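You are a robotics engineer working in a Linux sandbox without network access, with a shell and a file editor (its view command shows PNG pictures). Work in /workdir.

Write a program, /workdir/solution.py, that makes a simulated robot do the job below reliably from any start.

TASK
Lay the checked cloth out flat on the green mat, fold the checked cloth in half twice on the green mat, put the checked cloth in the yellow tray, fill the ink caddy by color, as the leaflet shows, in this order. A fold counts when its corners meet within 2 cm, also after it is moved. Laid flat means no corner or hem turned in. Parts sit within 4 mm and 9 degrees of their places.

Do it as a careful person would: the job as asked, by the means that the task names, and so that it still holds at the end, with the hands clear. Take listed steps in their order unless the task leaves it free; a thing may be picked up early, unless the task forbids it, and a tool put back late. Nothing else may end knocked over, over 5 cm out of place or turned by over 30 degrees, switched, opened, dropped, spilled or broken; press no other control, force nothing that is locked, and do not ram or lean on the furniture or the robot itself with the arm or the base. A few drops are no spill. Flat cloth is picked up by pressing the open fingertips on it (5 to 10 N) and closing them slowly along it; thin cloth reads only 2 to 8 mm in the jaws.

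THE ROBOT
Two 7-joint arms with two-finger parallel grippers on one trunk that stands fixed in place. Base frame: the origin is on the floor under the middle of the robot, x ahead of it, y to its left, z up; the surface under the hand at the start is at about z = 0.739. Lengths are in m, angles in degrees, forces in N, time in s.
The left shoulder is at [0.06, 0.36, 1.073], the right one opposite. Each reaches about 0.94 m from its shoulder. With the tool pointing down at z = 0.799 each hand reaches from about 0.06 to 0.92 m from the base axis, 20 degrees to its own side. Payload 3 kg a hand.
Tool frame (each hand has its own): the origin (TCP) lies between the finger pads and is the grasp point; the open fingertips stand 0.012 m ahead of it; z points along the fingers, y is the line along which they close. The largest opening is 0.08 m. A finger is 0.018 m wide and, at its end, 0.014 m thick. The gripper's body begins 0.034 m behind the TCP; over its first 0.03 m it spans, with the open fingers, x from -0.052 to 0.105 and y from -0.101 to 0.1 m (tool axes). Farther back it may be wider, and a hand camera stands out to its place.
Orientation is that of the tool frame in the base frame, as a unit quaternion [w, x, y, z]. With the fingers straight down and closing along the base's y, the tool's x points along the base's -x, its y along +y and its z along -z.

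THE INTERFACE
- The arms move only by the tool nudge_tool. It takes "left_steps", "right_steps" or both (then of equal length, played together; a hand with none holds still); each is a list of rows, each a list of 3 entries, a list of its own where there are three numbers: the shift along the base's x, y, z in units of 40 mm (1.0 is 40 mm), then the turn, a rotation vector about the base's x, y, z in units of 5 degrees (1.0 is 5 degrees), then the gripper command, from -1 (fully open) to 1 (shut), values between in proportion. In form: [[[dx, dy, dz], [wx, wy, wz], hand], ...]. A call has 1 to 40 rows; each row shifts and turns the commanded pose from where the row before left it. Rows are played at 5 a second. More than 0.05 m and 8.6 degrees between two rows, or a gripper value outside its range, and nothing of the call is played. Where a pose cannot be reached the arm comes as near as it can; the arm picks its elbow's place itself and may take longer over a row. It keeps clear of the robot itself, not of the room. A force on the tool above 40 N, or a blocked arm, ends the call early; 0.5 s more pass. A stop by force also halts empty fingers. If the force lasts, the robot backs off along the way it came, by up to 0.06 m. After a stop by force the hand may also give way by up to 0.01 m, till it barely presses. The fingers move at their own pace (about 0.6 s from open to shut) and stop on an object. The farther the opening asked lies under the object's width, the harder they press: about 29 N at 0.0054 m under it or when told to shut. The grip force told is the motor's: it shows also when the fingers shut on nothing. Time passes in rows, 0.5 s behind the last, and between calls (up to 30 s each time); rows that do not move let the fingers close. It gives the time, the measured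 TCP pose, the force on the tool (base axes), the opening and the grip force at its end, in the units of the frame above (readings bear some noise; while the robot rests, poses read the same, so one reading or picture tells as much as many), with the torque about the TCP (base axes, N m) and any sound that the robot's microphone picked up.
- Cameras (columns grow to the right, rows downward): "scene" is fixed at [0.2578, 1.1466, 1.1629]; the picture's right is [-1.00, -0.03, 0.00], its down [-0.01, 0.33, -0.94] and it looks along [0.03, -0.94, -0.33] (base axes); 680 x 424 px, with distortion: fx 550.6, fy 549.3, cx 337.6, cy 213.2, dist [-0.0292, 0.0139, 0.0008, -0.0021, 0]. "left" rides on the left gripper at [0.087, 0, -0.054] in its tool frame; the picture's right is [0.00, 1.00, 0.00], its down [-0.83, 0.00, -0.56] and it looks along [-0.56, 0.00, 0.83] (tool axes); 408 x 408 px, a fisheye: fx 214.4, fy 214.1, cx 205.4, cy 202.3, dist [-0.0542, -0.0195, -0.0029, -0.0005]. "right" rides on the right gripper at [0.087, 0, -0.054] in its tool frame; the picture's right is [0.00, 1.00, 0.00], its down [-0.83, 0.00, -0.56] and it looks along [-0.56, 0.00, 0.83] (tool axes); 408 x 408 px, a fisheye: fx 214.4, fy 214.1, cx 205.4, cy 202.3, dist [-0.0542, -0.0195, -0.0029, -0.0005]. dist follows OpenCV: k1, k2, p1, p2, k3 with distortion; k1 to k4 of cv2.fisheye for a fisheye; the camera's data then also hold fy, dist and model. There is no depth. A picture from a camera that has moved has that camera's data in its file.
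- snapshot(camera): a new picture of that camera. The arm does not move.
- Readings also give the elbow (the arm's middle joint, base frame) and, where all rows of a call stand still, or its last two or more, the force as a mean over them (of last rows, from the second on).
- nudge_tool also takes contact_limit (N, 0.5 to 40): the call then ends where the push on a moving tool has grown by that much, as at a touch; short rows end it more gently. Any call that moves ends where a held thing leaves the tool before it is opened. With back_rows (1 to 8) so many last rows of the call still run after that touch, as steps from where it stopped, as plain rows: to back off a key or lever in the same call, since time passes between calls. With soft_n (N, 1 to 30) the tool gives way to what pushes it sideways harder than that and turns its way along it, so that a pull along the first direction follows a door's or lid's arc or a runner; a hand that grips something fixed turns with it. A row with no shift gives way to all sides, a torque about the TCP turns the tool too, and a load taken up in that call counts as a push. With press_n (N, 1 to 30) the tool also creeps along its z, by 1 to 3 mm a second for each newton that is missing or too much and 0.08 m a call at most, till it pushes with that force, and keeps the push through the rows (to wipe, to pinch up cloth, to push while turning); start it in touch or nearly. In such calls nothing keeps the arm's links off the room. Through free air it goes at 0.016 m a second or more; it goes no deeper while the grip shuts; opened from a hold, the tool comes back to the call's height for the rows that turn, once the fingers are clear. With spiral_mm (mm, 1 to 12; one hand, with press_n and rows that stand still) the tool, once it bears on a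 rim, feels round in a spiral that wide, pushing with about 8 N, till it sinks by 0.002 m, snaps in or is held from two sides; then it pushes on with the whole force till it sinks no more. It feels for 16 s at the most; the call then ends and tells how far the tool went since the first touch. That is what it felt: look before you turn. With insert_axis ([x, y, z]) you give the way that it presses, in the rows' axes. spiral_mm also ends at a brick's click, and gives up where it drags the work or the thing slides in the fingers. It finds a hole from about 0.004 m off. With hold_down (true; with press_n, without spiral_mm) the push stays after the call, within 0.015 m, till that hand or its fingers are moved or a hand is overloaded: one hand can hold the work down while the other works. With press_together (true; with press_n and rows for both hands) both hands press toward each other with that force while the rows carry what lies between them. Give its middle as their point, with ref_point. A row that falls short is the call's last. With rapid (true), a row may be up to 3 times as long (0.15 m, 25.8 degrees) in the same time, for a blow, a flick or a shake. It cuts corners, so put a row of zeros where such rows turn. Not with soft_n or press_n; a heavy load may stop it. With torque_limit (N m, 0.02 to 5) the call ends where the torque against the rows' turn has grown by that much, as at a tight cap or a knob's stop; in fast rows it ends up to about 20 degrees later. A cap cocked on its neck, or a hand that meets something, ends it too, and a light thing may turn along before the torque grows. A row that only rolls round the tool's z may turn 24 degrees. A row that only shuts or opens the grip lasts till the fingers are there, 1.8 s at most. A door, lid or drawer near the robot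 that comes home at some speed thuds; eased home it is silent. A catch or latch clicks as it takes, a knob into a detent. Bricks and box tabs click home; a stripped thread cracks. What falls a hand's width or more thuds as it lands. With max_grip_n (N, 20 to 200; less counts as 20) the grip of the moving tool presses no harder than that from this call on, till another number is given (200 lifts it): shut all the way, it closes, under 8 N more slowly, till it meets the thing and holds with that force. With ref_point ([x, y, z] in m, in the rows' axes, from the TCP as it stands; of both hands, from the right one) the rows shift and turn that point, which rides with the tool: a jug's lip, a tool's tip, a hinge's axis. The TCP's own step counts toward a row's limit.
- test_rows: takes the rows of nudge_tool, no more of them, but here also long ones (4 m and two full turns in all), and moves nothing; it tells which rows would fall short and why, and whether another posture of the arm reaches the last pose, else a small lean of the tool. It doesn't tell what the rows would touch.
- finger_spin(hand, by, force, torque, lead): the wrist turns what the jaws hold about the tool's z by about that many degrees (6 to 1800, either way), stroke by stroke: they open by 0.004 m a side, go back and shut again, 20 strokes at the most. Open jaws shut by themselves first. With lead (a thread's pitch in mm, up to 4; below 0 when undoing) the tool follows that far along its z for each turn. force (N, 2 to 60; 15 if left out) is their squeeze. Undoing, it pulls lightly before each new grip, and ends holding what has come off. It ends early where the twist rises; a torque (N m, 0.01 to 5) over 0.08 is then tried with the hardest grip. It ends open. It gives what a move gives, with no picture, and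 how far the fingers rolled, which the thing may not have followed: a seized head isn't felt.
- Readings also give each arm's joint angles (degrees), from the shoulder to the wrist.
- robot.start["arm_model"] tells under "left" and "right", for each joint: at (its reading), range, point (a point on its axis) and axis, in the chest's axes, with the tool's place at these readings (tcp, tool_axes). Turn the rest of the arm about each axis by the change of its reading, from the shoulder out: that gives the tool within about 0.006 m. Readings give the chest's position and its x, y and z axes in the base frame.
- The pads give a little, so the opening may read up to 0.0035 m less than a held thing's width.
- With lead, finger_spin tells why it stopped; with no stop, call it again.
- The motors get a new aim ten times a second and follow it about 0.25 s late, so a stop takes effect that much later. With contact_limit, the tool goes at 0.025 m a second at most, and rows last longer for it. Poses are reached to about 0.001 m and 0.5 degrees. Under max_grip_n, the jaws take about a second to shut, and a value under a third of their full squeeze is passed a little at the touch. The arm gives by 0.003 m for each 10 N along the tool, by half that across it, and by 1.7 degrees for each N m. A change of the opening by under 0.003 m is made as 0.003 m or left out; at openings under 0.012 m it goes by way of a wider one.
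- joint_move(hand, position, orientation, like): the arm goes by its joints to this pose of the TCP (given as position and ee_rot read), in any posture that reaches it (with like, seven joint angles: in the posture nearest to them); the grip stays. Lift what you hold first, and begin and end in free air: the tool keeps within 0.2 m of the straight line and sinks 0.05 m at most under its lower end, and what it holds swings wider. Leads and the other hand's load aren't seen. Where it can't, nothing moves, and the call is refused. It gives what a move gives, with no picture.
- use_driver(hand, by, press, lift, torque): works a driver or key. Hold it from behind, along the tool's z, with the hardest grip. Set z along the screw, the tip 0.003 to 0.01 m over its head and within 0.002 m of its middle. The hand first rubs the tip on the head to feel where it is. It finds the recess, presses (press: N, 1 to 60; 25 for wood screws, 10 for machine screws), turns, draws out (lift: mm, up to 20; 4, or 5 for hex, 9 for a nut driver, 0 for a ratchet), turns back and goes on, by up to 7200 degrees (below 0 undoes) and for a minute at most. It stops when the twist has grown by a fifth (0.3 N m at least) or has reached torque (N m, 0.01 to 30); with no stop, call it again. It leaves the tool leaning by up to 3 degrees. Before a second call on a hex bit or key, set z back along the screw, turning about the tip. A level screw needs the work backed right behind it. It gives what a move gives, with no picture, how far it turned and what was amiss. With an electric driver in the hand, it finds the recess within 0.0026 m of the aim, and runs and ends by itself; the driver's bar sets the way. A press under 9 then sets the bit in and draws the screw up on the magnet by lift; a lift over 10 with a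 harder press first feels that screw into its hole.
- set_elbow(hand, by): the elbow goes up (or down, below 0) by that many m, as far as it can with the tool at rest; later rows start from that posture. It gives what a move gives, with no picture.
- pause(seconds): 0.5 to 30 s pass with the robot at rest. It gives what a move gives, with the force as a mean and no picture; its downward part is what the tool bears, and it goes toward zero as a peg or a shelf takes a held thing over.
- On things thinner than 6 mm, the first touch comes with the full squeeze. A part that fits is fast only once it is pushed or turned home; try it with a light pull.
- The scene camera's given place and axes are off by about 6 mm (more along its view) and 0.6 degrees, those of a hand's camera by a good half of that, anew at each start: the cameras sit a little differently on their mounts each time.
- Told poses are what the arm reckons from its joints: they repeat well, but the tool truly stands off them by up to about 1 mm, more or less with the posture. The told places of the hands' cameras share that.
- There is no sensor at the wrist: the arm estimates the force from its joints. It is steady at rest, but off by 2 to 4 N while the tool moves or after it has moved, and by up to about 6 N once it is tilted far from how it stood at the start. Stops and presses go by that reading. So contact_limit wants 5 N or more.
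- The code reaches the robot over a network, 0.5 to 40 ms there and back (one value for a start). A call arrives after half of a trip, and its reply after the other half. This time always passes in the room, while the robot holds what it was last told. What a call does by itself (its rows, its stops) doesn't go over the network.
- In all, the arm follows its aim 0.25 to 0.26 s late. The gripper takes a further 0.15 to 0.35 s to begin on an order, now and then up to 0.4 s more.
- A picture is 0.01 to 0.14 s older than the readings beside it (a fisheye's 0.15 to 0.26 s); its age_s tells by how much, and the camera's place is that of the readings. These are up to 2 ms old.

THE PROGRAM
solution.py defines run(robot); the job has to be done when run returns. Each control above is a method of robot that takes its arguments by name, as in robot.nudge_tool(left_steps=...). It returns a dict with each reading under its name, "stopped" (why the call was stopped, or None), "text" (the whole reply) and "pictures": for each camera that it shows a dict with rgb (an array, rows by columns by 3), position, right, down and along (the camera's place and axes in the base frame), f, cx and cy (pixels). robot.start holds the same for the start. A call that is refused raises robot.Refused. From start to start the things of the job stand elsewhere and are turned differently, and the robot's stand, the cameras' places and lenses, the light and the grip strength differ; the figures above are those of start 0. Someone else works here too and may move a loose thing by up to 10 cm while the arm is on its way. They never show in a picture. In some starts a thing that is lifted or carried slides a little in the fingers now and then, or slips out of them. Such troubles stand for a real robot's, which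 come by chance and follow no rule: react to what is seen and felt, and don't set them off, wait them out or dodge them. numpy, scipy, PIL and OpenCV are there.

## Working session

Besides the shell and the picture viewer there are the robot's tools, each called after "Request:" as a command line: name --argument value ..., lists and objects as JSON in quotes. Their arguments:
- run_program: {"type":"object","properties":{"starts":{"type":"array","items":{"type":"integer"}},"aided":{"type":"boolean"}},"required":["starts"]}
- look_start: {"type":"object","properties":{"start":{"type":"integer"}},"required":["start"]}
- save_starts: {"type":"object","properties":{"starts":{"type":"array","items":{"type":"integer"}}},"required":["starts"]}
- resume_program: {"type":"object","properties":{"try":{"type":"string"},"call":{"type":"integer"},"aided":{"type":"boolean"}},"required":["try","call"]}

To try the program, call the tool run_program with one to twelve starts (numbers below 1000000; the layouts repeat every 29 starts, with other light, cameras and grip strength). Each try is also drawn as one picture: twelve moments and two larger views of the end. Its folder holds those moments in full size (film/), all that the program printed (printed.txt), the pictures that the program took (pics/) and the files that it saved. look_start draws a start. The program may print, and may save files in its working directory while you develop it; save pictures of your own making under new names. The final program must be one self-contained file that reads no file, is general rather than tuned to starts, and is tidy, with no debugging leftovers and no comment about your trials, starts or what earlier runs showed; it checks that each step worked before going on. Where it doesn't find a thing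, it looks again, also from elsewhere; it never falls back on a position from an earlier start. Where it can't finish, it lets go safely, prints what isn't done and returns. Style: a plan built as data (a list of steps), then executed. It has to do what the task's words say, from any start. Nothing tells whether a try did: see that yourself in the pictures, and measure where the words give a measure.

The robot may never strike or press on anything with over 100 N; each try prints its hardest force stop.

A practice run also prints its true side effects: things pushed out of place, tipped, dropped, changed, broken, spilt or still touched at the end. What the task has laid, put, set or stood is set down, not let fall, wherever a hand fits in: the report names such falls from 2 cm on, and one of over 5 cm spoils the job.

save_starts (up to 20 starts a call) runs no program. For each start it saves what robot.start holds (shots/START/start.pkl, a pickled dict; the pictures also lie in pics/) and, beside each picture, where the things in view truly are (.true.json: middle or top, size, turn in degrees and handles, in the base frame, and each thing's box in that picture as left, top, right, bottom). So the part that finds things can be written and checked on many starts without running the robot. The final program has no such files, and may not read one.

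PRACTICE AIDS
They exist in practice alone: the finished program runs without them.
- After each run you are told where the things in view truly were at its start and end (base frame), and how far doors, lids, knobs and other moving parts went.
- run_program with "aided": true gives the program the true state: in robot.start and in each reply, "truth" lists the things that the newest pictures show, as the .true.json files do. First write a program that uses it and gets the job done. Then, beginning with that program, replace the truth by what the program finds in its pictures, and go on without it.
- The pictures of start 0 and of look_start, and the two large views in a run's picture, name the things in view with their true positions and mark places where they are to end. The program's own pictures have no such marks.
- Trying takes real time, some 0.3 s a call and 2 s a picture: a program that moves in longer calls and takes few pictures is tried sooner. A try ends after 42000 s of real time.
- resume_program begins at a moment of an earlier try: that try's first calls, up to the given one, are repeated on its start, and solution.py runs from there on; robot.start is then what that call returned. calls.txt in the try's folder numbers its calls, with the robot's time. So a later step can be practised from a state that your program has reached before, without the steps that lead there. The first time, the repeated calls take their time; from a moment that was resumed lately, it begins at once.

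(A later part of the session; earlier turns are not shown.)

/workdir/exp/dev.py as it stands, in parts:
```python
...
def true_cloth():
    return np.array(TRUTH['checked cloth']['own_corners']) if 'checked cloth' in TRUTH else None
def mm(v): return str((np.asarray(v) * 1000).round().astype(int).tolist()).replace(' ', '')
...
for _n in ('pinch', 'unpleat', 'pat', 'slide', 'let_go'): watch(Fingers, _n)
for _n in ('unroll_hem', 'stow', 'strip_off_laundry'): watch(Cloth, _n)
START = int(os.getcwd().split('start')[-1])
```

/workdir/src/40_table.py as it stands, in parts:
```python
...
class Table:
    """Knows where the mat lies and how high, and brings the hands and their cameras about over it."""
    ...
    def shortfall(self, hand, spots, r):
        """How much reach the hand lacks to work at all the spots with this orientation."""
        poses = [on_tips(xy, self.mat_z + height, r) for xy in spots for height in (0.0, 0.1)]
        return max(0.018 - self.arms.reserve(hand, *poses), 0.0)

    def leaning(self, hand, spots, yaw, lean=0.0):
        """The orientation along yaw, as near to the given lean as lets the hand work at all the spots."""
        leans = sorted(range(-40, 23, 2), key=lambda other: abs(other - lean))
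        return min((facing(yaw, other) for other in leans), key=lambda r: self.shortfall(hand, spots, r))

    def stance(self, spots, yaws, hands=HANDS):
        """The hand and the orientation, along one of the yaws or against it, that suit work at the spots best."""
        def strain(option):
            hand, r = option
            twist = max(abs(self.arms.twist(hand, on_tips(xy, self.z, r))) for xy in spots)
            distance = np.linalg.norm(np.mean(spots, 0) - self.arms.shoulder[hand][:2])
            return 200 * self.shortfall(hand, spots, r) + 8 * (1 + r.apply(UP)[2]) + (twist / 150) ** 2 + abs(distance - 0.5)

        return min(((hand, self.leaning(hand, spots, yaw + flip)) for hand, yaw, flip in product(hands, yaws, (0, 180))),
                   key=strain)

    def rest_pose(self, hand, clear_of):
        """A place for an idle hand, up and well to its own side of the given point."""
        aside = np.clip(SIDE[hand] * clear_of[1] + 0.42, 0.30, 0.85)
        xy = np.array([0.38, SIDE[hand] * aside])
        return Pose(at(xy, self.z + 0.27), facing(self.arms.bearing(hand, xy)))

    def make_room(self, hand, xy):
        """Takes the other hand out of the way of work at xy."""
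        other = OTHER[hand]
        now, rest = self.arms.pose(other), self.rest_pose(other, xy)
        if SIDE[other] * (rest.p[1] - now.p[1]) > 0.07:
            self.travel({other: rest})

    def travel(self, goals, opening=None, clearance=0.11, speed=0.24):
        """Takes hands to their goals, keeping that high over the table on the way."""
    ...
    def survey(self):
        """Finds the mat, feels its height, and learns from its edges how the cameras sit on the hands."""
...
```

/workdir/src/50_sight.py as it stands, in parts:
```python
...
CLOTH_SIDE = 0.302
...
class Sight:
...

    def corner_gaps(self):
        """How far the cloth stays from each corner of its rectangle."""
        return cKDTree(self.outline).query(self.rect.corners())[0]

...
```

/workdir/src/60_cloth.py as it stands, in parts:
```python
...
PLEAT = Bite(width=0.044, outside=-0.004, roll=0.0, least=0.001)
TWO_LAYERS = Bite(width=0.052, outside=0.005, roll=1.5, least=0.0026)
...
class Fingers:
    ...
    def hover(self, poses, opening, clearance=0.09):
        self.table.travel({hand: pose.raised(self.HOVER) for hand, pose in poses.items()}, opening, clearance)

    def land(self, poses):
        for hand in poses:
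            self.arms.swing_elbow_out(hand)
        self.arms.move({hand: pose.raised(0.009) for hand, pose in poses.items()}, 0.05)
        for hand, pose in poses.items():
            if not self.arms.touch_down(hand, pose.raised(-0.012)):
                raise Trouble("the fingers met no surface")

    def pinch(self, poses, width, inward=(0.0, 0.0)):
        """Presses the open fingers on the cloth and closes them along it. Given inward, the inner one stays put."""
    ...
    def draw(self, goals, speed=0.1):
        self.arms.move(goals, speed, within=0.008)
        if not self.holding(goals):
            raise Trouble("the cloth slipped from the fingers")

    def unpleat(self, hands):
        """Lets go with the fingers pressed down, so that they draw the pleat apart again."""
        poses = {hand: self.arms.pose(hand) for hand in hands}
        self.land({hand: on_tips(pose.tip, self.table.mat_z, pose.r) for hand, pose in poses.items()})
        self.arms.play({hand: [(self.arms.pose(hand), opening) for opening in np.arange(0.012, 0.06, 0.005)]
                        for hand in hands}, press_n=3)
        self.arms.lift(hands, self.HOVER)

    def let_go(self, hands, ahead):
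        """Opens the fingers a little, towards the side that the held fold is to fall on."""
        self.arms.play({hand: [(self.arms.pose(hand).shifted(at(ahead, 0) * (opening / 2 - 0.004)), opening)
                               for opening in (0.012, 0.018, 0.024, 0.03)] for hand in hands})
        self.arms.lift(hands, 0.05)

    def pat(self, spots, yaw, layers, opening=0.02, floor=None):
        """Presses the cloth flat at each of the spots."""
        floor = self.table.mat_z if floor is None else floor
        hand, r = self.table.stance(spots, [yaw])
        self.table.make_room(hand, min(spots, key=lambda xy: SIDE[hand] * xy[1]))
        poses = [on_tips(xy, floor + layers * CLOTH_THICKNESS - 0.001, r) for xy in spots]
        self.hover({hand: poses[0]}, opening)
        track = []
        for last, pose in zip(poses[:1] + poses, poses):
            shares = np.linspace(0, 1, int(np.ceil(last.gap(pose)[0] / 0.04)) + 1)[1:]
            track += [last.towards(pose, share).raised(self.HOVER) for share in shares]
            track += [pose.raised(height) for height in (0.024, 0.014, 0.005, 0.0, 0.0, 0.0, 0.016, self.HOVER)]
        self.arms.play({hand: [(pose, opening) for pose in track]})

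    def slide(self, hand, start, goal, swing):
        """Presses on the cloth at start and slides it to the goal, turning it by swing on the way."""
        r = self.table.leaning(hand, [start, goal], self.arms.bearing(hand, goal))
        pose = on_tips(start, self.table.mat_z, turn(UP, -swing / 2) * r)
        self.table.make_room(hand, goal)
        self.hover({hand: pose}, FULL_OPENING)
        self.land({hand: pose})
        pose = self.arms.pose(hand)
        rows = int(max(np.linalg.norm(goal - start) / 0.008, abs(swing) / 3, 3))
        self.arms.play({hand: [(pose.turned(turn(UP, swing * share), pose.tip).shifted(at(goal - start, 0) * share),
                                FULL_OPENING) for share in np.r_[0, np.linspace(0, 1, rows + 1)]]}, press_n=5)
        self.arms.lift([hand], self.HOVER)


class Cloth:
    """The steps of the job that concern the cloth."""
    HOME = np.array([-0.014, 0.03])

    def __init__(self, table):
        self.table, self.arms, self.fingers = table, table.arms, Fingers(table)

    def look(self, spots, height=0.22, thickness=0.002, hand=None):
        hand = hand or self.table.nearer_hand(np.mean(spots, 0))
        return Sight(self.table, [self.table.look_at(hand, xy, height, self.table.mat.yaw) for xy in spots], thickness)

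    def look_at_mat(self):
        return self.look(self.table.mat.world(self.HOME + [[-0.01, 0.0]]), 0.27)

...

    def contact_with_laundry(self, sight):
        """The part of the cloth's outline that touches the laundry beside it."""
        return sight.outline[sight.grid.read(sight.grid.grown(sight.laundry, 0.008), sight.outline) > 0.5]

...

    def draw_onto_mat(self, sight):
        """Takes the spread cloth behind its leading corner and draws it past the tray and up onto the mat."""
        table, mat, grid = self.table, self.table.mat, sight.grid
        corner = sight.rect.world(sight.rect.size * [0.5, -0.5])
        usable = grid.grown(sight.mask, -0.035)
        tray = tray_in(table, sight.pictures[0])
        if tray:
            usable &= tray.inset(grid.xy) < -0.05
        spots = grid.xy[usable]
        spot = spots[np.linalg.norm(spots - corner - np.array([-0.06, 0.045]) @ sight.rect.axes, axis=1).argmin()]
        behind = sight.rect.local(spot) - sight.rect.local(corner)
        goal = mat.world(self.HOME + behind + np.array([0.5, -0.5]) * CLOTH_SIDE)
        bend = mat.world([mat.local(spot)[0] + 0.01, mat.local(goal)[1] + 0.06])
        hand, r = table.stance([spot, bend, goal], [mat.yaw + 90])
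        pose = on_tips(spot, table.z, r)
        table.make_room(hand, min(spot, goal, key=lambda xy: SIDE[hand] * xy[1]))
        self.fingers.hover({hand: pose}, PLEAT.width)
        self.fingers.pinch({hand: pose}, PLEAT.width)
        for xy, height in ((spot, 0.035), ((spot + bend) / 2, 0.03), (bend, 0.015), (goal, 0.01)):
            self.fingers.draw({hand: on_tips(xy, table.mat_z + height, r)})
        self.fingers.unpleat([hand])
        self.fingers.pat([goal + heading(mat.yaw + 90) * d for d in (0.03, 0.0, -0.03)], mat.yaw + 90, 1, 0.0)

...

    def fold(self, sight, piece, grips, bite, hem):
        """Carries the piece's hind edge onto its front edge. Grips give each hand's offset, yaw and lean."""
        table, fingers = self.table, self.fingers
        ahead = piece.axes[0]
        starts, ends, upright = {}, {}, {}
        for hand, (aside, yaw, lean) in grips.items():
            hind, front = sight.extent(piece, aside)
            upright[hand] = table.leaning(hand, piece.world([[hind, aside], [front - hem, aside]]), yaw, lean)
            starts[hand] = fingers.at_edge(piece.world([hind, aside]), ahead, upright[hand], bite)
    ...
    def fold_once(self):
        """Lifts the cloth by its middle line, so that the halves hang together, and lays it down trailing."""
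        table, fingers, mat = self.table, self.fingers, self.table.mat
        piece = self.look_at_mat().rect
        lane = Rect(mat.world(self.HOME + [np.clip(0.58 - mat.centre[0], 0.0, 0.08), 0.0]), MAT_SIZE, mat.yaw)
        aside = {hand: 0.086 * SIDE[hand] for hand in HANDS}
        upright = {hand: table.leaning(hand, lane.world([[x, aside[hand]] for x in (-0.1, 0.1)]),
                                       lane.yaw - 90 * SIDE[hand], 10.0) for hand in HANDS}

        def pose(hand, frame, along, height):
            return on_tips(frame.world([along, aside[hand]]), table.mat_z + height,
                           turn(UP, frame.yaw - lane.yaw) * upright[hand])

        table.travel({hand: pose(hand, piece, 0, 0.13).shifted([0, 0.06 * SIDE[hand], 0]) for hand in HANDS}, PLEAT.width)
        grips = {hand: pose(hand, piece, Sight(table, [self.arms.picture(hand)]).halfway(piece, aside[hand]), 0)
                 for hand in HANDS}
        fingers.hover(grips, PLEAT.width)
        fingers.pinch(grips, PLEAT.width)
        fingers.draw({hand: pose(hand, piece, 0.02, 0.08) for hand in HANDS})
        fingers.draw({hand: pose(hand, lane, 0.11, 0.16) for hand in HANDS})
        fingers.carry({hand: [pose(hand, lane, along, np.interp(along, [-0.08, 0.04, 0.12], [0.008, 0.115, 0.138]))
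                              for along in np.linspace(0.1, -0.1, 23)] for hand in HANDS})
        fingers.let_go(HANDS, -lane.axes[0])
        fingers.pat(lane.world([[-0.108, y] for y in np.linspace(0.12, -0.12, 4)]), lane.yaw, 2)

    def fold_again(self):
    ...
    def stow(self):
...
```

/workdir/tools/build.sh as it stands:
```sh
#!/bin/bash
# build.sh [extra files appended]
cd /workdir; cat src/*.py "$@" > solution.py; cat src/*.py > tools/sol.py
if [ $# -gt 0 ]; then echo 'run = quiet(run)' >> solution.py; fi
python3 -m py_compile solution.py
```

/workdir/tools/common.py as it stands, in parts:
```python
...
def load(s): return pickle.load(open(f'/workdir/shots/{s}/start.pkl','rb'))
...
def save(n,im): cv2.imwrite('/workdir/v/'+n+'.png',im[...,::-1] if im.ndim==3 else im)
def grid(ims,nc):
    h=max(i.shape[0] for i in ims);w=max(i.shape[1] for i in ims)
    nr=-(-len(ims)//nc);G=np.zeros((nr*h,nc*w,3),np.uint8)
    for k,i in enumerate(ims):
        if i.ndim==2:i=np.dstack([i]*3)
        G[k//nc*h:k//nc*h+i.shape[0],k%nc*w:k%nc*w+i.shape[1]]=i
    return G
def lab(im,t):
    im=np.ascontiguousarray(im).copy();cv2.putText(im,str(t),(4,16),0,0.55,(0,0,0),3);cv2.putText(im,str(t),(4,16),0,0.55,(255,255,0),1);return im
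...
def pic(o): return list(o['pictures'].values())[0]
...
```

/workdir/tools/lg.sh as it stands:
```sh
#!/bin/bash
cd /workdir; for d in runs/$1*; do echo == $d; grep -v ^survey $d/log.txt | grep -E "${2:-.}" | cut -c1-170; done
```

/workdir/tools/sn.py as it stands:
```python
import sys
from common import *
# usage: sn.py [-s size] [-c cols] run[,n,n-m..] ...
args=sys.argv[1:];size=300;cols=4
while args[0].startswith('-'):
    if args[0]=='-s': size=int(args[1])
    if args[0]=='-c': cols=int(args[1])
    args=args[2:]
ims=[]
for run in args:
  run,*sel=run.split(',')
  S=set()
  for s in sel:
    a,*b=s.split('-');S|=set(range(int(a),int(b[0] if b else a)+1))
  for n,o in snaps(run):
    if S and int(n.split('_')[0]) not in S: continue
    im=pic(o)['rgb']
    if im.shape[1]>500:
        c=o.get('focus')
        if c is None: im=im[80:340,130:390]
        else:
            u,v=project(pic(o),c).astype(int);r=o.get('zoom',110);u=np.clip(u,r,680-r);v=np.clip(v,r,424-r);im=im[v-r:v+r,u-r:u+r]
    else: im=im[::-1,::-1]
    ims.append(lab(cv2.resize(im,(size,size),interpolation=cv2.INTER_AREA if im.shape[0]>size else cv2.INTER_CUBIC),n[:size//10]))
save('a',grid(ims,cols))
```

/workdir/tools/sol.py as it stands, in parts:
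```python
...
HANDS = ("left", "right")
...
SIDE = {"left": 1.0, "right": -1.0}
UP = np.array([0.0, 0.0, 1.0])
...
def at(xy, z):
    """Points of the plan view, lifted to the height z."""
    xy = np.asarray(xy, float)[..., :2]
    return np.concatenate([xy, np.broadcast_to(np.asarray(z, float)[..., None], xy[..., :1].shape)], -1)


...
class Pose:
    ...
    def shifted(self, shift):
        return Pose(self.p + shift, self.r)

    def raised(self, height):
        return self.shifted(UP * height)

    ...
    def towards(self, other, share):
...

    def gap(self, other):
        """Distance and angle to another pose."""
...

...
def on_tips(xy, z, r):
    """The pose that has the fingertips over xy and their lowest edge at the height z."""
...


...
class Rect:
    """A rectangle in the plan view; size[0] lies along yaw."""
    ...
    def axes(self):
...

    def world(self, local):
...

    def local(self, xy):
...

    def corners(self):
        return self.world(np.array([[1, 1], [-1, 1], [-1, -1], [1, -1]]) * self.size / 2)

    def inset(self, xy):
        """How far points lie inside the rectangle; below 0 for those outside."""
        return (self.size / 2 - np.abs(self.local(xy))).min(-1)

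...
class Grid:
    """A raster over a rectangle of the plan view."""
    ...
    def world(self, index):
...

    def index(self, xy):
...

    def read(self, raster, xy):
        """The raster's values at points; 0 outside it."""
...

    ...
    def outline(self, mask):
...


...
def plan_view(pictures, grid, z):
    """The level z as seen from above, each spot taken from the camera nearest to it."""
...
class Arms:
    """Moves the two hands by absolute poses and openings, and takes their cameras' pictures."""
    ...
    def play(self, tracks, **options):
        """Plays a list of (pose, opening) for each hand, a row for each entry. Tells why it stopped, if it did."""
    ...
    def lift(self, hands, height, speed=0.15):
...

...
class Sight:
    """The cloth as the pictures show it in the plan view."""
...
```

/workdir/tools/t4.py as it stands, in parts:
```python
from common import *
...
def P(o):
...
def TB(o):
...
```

Request:
resume_program --try "056_start17" --call 87 --aided true

```text
start 17: the program ran to its end; ended at 217 s after 49 calls; force stops 1, the hardest at 40 N; side effects: none; picture: runs/058_start17/film.png
truly, at the start (base frame, m): checked cloth middle [0.431, 0.513, 0.731], its own corners [[0.336, 0.67, 0.669], [0.327, 0.375, 0.664], [0.568, 0.362, 0.741], [0.575, 0.66, 0.738]], 85% lying open; green mat top [0.549, 0.167, 0.739], turned -89.0 degrees; yellow tray top [0.678, 0.545, 0.741], turned -98.0 degrees; pink ink cube middle [0.389, -0.11, 0.748], turned -92.0 degrees; pink dauber middle [0.464, -0.246, 0.763], turned -101.0 degrees; pink ink refill middle [0.484, -0.053, 0.767], turned 138.0 degrees; yellow ink cube middle [0.397, -0.203, 0.748], turned -113.0 degrees; yellow dauber middle [0.534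, -0.082, 0.763], turned 20.0 degrees; yellow ink refill middle [0.521, -0.184, 0.767], turned -3.0 degrees; blue ink cube middle [0.463, -0.174, 0.748], turned 164.0 degrees; blue dauber middle [0.446, -0.112, 0.763], turned 83.0 degrees; blue ink refill middle [0.518, -0.238, 0.767], turned 103.0 degrees; oak ink caddy middle [0.65, -0.157, 0.748], turned -89.0 degrees; yellow tray middle [0.678, 0.545, 0.751], turned -98.0 degrees; ink caddy leaflet middle [0.881, -0.029, 0.87], turned -95.0 degrees
truly, at the end (base frame, m): checked cloth middle [0.521, 0.179, 0.742], its own corners [[0.585, 0.333, 0.742], [0.592, 0.033, 0.74], [0.592, 0.034, 0.742], [0.585, 0.332, 0.748]], 50% lying open; green mat top [0.549, 0.167, 0.739], turned -89.0 degrees; yellow tray top [0.678, 0.545, 0.741], turned -98.0 degrees; pink ink cube middle [0.389, -0.11, 0.748], turned -92.0 degrees; pink dauber middle [0.464, -0.246, 0.763], turned -101.0 degrees; pink ink refill middle [0.484, -0.053, 0.767], turned 138.0 degrees; yellow ink cube middle [0.397, -0.203, 0.748], turned -113.0 degrees; yellow dauber middle [0.534, -0.082, 0.763], turned 20.0 degrees; yellow ink refill middle [0.521, -0.184, 0.767], turned -3.0 degrees; blue ink cube middle [0.463, -0.174, 0.748], turned 164.0 degrees; blue dauber middle [0.446, -0.112, 0.763], turned 83.0 degrees; blue ink refill middle [0.518, -0.238, 0.767], turned 103.0 degrees; oak ink caddy middle [0.65, -0.157, 0.748], turned -89.0 degrees; ink caddy leaflet middle [0.881, -0.029, 0.87], turned -95.0 degrees
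```

```bash
cd /workdir && tools/lg.sh '05[78]' | grep -v sight; cd tools; python3 sn.py -s 310 -c 5 057,3-7,11-15 058,3-7,11-15
```

```text
== runs/057_start17
V 0
  z 1.1 o 37.8 [0.0, -0.02, -0.06]
  z 1.5 o 25.9 [0.02, -0.03, -0.13]
  z 1.5 o 16.3 [0.1, -0.15, -0.09]
  z 1.8 o 4.6 [0.06, -0.1, -0.06]
  #8 up [[593, 275, 821], [598, 47, 740], [600, 50, 741], [584, 279, 826]] top 0.842 open 0.42
  z 1.4 o 39.2 [0.09, 0.06, 0.04]
  z 2.2 o 26.9 [0.33, 0.03, -0.01]
  z 3.0 o 15.4 [0.2, -0.18, -0.13]
  z 5.9 o 4.8 [0.31, -0.22, 0.03]
  #16 up [[586, 363, 740], [587, 108, 818], [593, 127, 842], [581, 360, 742]] top 0.842 open 0.42
== runs/058_start17
V 1
  z 1.5 o 39.0 [0.56, 0.06, 0.04]
  z 2.4 o 28.6 [0.46, 0.27, -0.06]
  z 3.3 o 16.5 [0.38, 0.22, 0.01]
   !! 171.4 <module>._w.run.scoop stopped in row 5 (left hand): the force on the tool passed its limit at 40 N (the readings are from after the stop); the commanded pose 
  z 7.7 o 2.7 [-0.17, -0.21, -0.02]
  #8 up [[574, 290, 817], [596, 31, 740], [598, 34, 741], [567, 290, 817]] top 0.833 open 0.43
  z 1.3 o 39.2 [0.37, 0.0, 0.0]
  z 1.6 o 26.6 [0.5, -0.06, -0.06]
  z 1.4 o 16.5 [0.5, -0.21, -0.11]
  z 1.6 o 12.2 [0.17, -0.14, 0.0]
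  #16 up [[585, 333, 743], [588, 106, 812], [591, 106, 815], [585, 332, 749]] top 0.836 open 0.39
```

View /workdir/v/a.png

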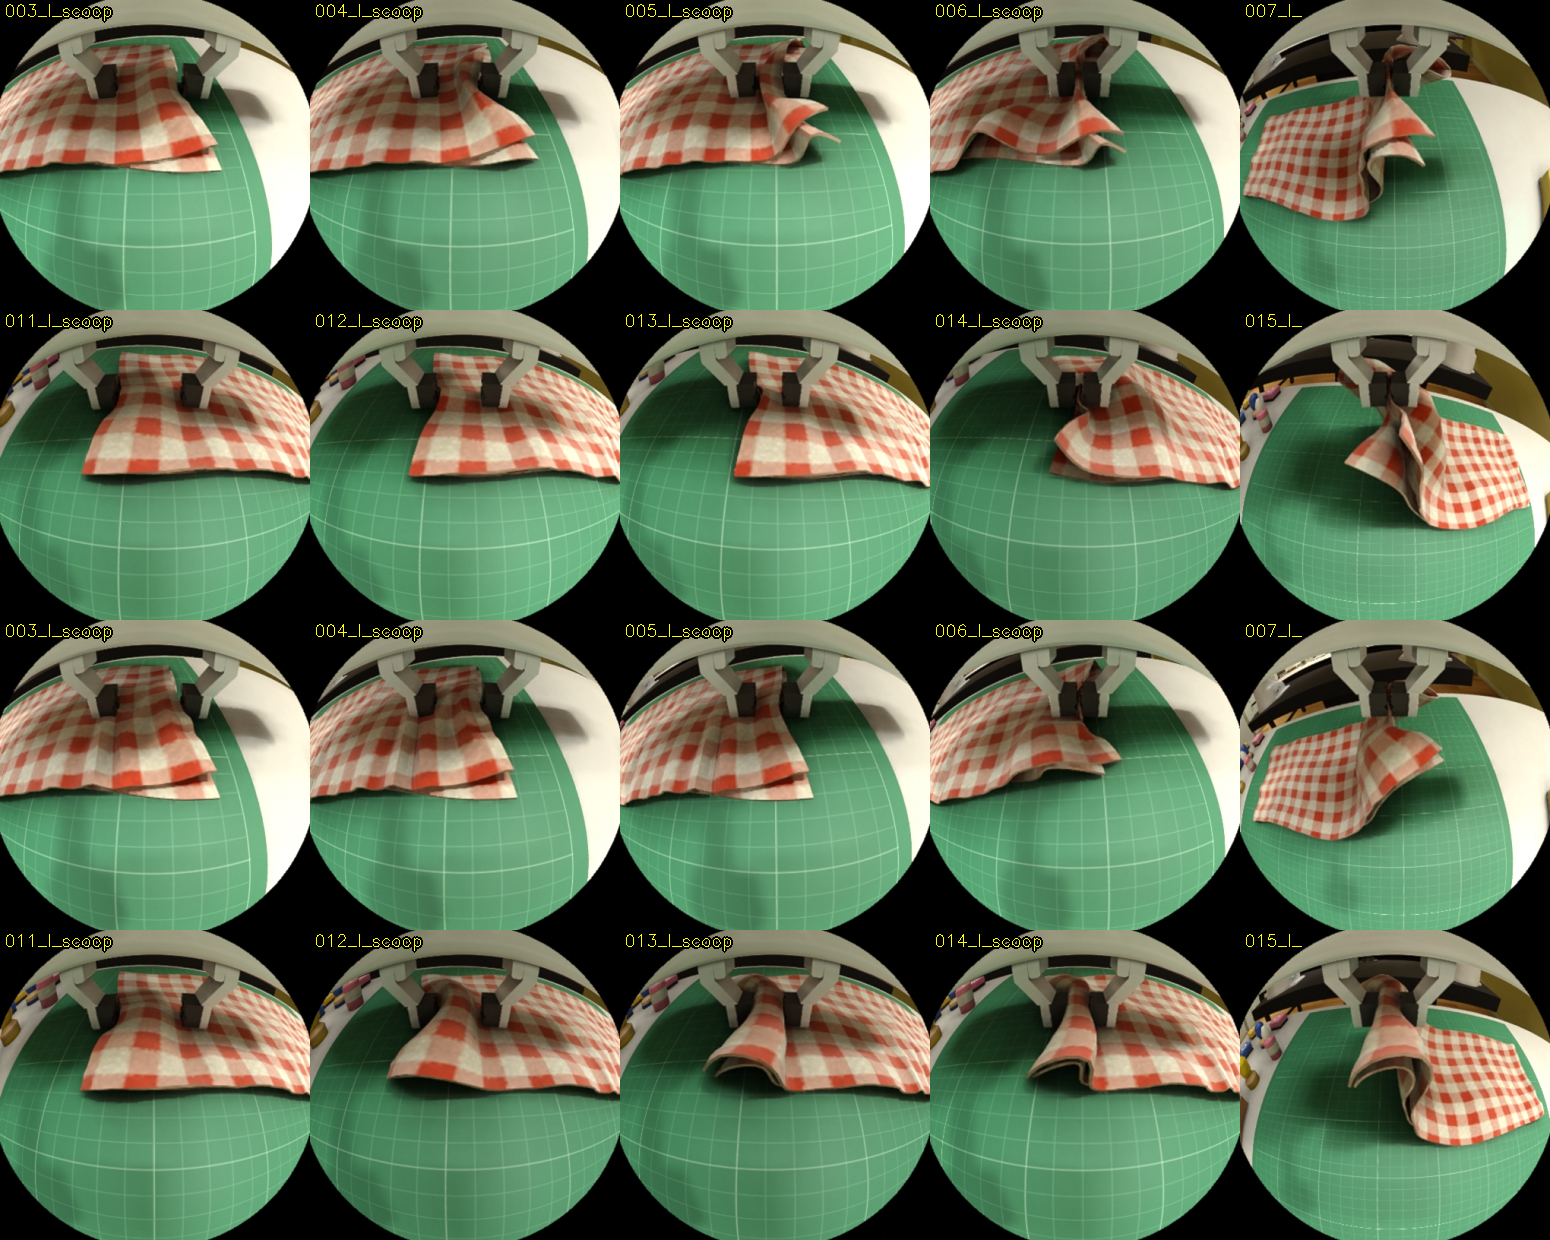

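```bash
cd /workdir/tools && python3 -c "
from common import *
ims=[]
for r,k in (('058',14),('058',15),('057',6)):
    o=pickle.load(open(glob.glob(f'/workdir/runs/{r}*/snap{k:03d}*')[0],'rb'));im=pic(o)['rgb'][::-1,::-1]
    ims.append(cv2.resize(im[60:260,115:275],None,fx=3.2,fy=3.2,interpolation=cv2.INTER_CUBIC))
save('a',grid(ims,3))"
```

```text
(no output)
```

View /workdir/v/a.png

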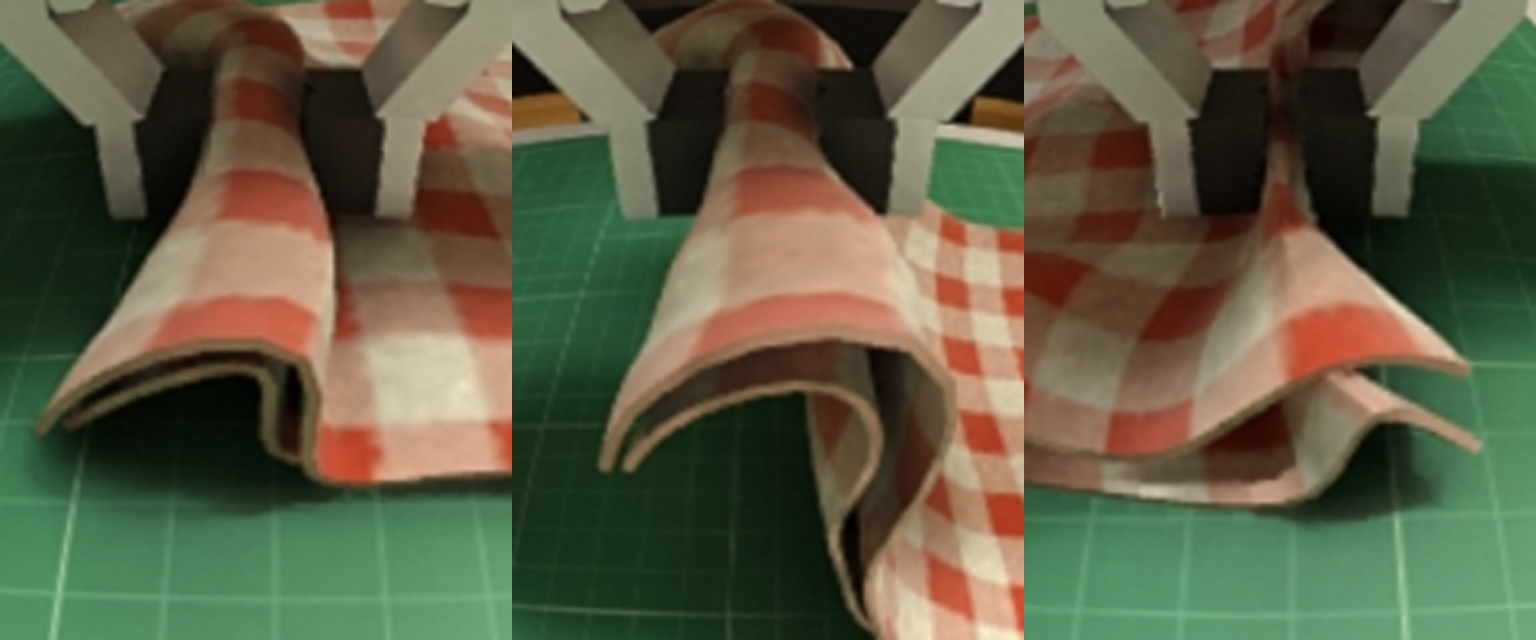

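```bash
cd /workdir/tools && ./build.sh && cat > pv.py <<'E'
import sys
from t4 import *
# pv.py cell cols globs... : plan views around the cloth with true corners
ims=[];cell=float(sys.argv[1])/1000
for a in sys.argv[3:]:
  run,k=a.split(',')
  for f in sorted(glob.glob(f'/workdir/runs/{run}/snap{k}*')):
    o=pickle.load(open(f,'rb'));p=P(o);t=TB(o);s=Sight(t,[p])
    g=Grid(Rect(s.rect.centre,np.full(2,s.rect.size.max()+0.05),t.mat.yaw),cell)
    rgb,seen=plan_view([p],g,t.mat_z+0.002);rgb=np.clip(rgb*min(2.5,230/np.percentile(rgb,99)),0,255).astype(np.uint8).copy()
    for q in g.index(s.outline).round().astype(int): rgb[np.clip(q[0],0,g.shape[0]-1),np.clip(q[1],0,g.shape[1]-1)]=(0,0,255)
    T={x['name']:x for x in o.get('truth') or []}
    if 'checked cloth' in T:
      for q in g.index(np.array(T['checked cloth']['own_corners'])): cv2.circle(rgb,(int(q[1]),int(q[0])),2,(0,255,255),-1)
    ims.append(lab(rgb[::-1,::-1],f.split('/')[-2][4:]+' '+f.split('snap')[-1][:3]))
save('a',grid(ims,int(sys.argv[2])))
E
python3 pv.py 1 4 '056*,015_?_look'
```

```text
(no output)
```

View /workdir/v/a.png

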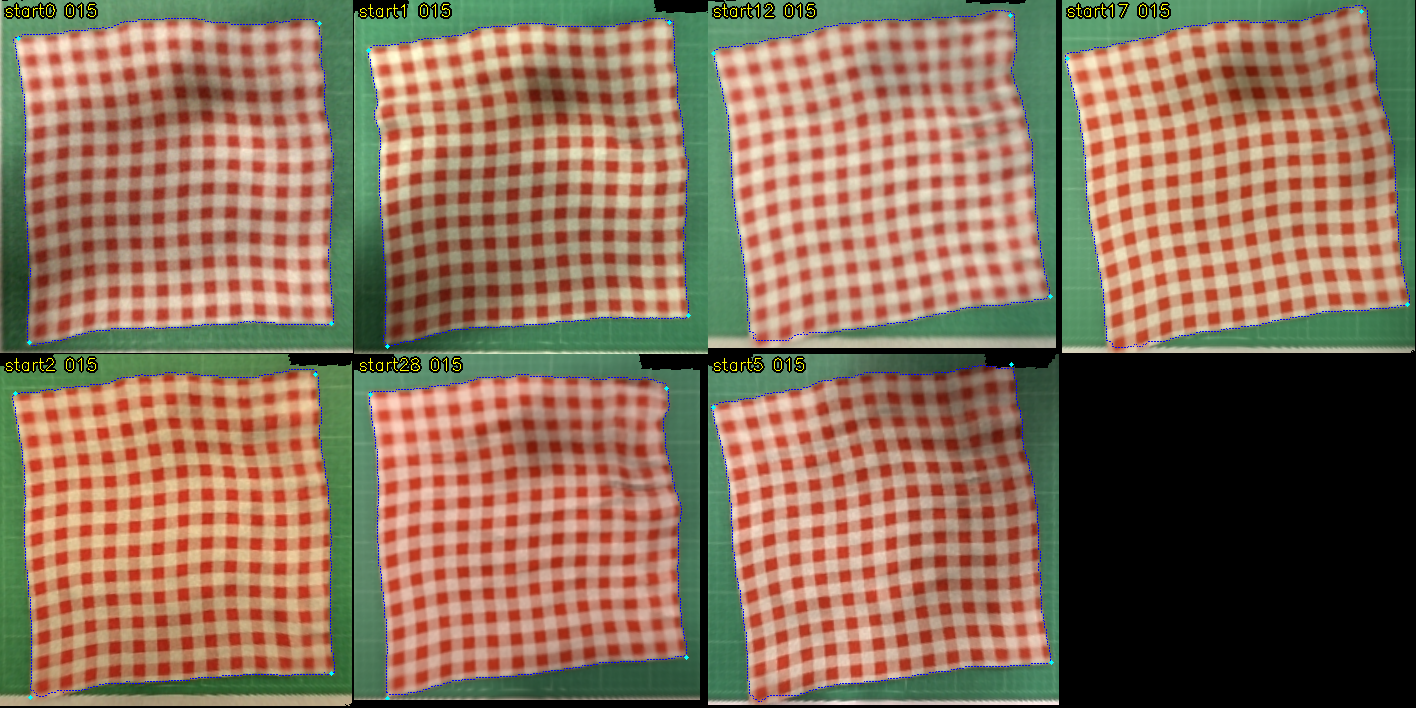

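```bash
cd /workdir && python3 - <<'E'
s=open('src/40_table.py').read()
a=s.index('    def stance(');b=s.index('    def rest_pose')
s=s[:a]+'''    def stance(self, spots, yaws, hands=HANDS):
        """The hand that suits work at the spots best, and its orientation at each: along one of the yaws or against it."""
        def strain(option):
            hand, rs = option
            twist = max(abs(self.arms.twist(hand, on_tips(xy, self.z, r))) for xy, r in zip(spots, rs))
            distance = np.linalg.norm(np.mean(spots, 0) - self.arms.shoulder[hand][:2])
            return (max(200 * self.shortfall(hand, [xy], r) + 8 * (1 + r.apply(UP)[2]) for xy, r in zip(spots, rs))
                    + (twist / 150) ** 2 + abs(distance - 0.5))

        return min(((hand, [self.leaning(hand, [xy], yaw + flip) for xy in spots])
                    for hand, yaw, flip in product(hands, yaws, (0, 180))), key=strain)

'''+s[b:]
open('src/40_table.py','w').write(s)

s=open('src/50_sight.py').read()
s=s.replace('''    def corner_gaps(self):''','''    def corners(self):
        """The outline's outermost points towards the corners of its rectangle."""
        outward = np.sign(self.rect.local(self.rect.corners()))
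        return self.outline[(self.rect.local(self.outline) @ outward.T).argmax(0)]

    def corner_gaps(self):''')
open('src/50_sight.py','w').write(s)

s=open('src/60_cloth.py').read()
a=s.index('    def unpleat(');b=s.index('    def let_go')
s=s[:a]+'''    def unpleat(self, hands, ahead):
        """Lets go with the fingers pressed down, so that the front one draws the pleat out ahead."""
        poses = {hand: self.arms.pose(hand) for hand in hands}
        self.land({hand: on_tips(pose.tip, self.table.mat_z, pose.r) for hand, pose in poses.items()})
        self.arms.play({hand: [(self.arms.pose(hand).shifted(at(ahead, 0) * 0.55 * opening), opening)
                               for opening in np.arange(0.012, 0.06, 0.005)] for hand in hands}, press_n=3)
        self.arms.lift(hands, self.HOVER)

'''+s[b:]
s=s.replace('''        hand, r = self.table.stance(spots, [yaw])''','''        hand, rs = self.table.stance(spots, [yaw])''')
s=s.replace('''- 0.001, r) for xy in spots]''','''- 0.001, r) for xy, r in zip(spots, rs)]''')
a=s.index('    def slide(');b=s.index('class Cloth')
s=s[:a]+'''    def slide(self, starts, goals, opening):
        """Presses the fingertips on the cloth at their starts and slides it along with them to their goals."""
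        self.hover(starts, opening)
        self.land(starts)
        rows = int(max(max(distance / 0.01, angle / 3, 3) for distance, angle in (starts[h].gap(goals[h]) for h in starts)))
        sunk = {hand: self.arms.pose(hand).p[2] - starts[hand].p[2] for hand in starts}
        self.arms.play({hand: [(starts[hand].towards(goals[hand], share).raised(sunk[hand]), opening)
                               for share in np.r_[0, np.linspace(0, 1, rows + 1)]] for hand in starts}, press_n=5)
        self.arms.lift(starts, self.HOVER)


'''+s[b:]
a=s.index('    def contact_with_laundry');b=s.index('    def draw_onto_mat')
s=s[:a]+s[b:]
a=s.index('        goal = mat.world(self.HOME + behind');b=s.index('    def fold(self')
s=s[:a]+'''        goal = mat.world(self.HOME + behind + np.array([0.5, -0.5]) * CLOTH_SIDE - [0.07, 0.0])
        bend = mat.world([mat.local(spot)[0] + 0.005, mat.local(goal)[1] + 0.04])
        way = [spot, (spot + bend) / 2, bend, goal]
        hand, rs = table.stance([*way[:-1], goal + mat.axes[0] * 0.03], [mat.yaw + 90])
        pose = on_tips(spot, table.z, rs[0])
        table.make_room(hand, min(spot, goal, key=lambda xy: SIDE[hand] * xy[1]))
        self.fingers.hover({hand: pose}, PLEAT.width)
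        self.fingers.pinch({hand: pose}, PLEAT.width)
        for xy, r, height in zip(way, rs, (0.035, 0.03, 0.015, 0.01)):
            self.fingers.draw({hand: on_tips(xy, table.mat_z + height, r)})
        self.fingers.unpleat([hand], mat.axes[0])

    def square_up(self, sight):
        """Draws the spread cloth to its place on the mat by its two far corners."""
        table, mat = self.table, self.table.mat
        starts, goals = {}, {}
        for hand, corner in zip(HANDS, sight.corners()[[0, 3]]):
            inward = np.array([-0.025, -0.03 * SIDE[hand]])
            start = corner + inward @ sight.rect.axes
            goal = mat.world(self.HOME + inward + np.array([1, SIDE[hand]]) * CLOTH_SIDE / 2)
            _, (r, _) = table.stance([goal, start], [mat.yaw - SIDE[hand] * yaw for yaw in (35, 60, 90)], [hand])
            starts[hand], goals[hand] = on_tips(start, table.mat_z, r), on_tips(goal, table.mat_z, r)
        table.travel({hand: pose.shifted([0, 0.05 * SIDE[hand], 0.12]) for hand, pose in starts.items()})
        self.fingers.slide(starts, goals, 0.012)

    def lay_flat(self):
        mat = self.table.mat
        self.draw_onto_mat(self.look([mat.world([-0.02, 0.38])], 0.3))
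        self.square_up(self.look_at_mat())

'''+s[b:]
s=s.replace("HOME = np.array([-0.014, 0.03])","HOME = np.array([0.0, 0.03])")
s=s.replace("np.clip(0.58 - mat.centre[0], 0.0, 0.08)","np.clip(0.565 - mat.centre[0], -0.015, 0.065)")
s=s.replace("self.HOME + [[-0.01, 0.0]]), 0.27)","self.HOME + [[-0.025, 0.0]]), 0.27)")
open('src/60_cloth.py','w').write(s)
s=open('exp/dev.py').read()
s=s.replace(", 'strip_off_laundry'","").replace("('unroll_hem', 'stow')","('unroll_hem',)")
open('exp/dev.py','w').write(s)
E
cat > exp/e23.py <<'E'
ASIDE=0.02
TWO_LAYERS.width,HEM=(0.036,0.042) if START in (0,7,12) else (0.066,0.072)
def run(robot):
    a=Arms(robot);t=Table(a);t.survey();c=Cloth(t)
    c.lay_flat();c.fold_once();c.fold_again();c.stow()
E
tools/build.sh exp/dev.py exp/e23.py
```

```text
(no output)
```

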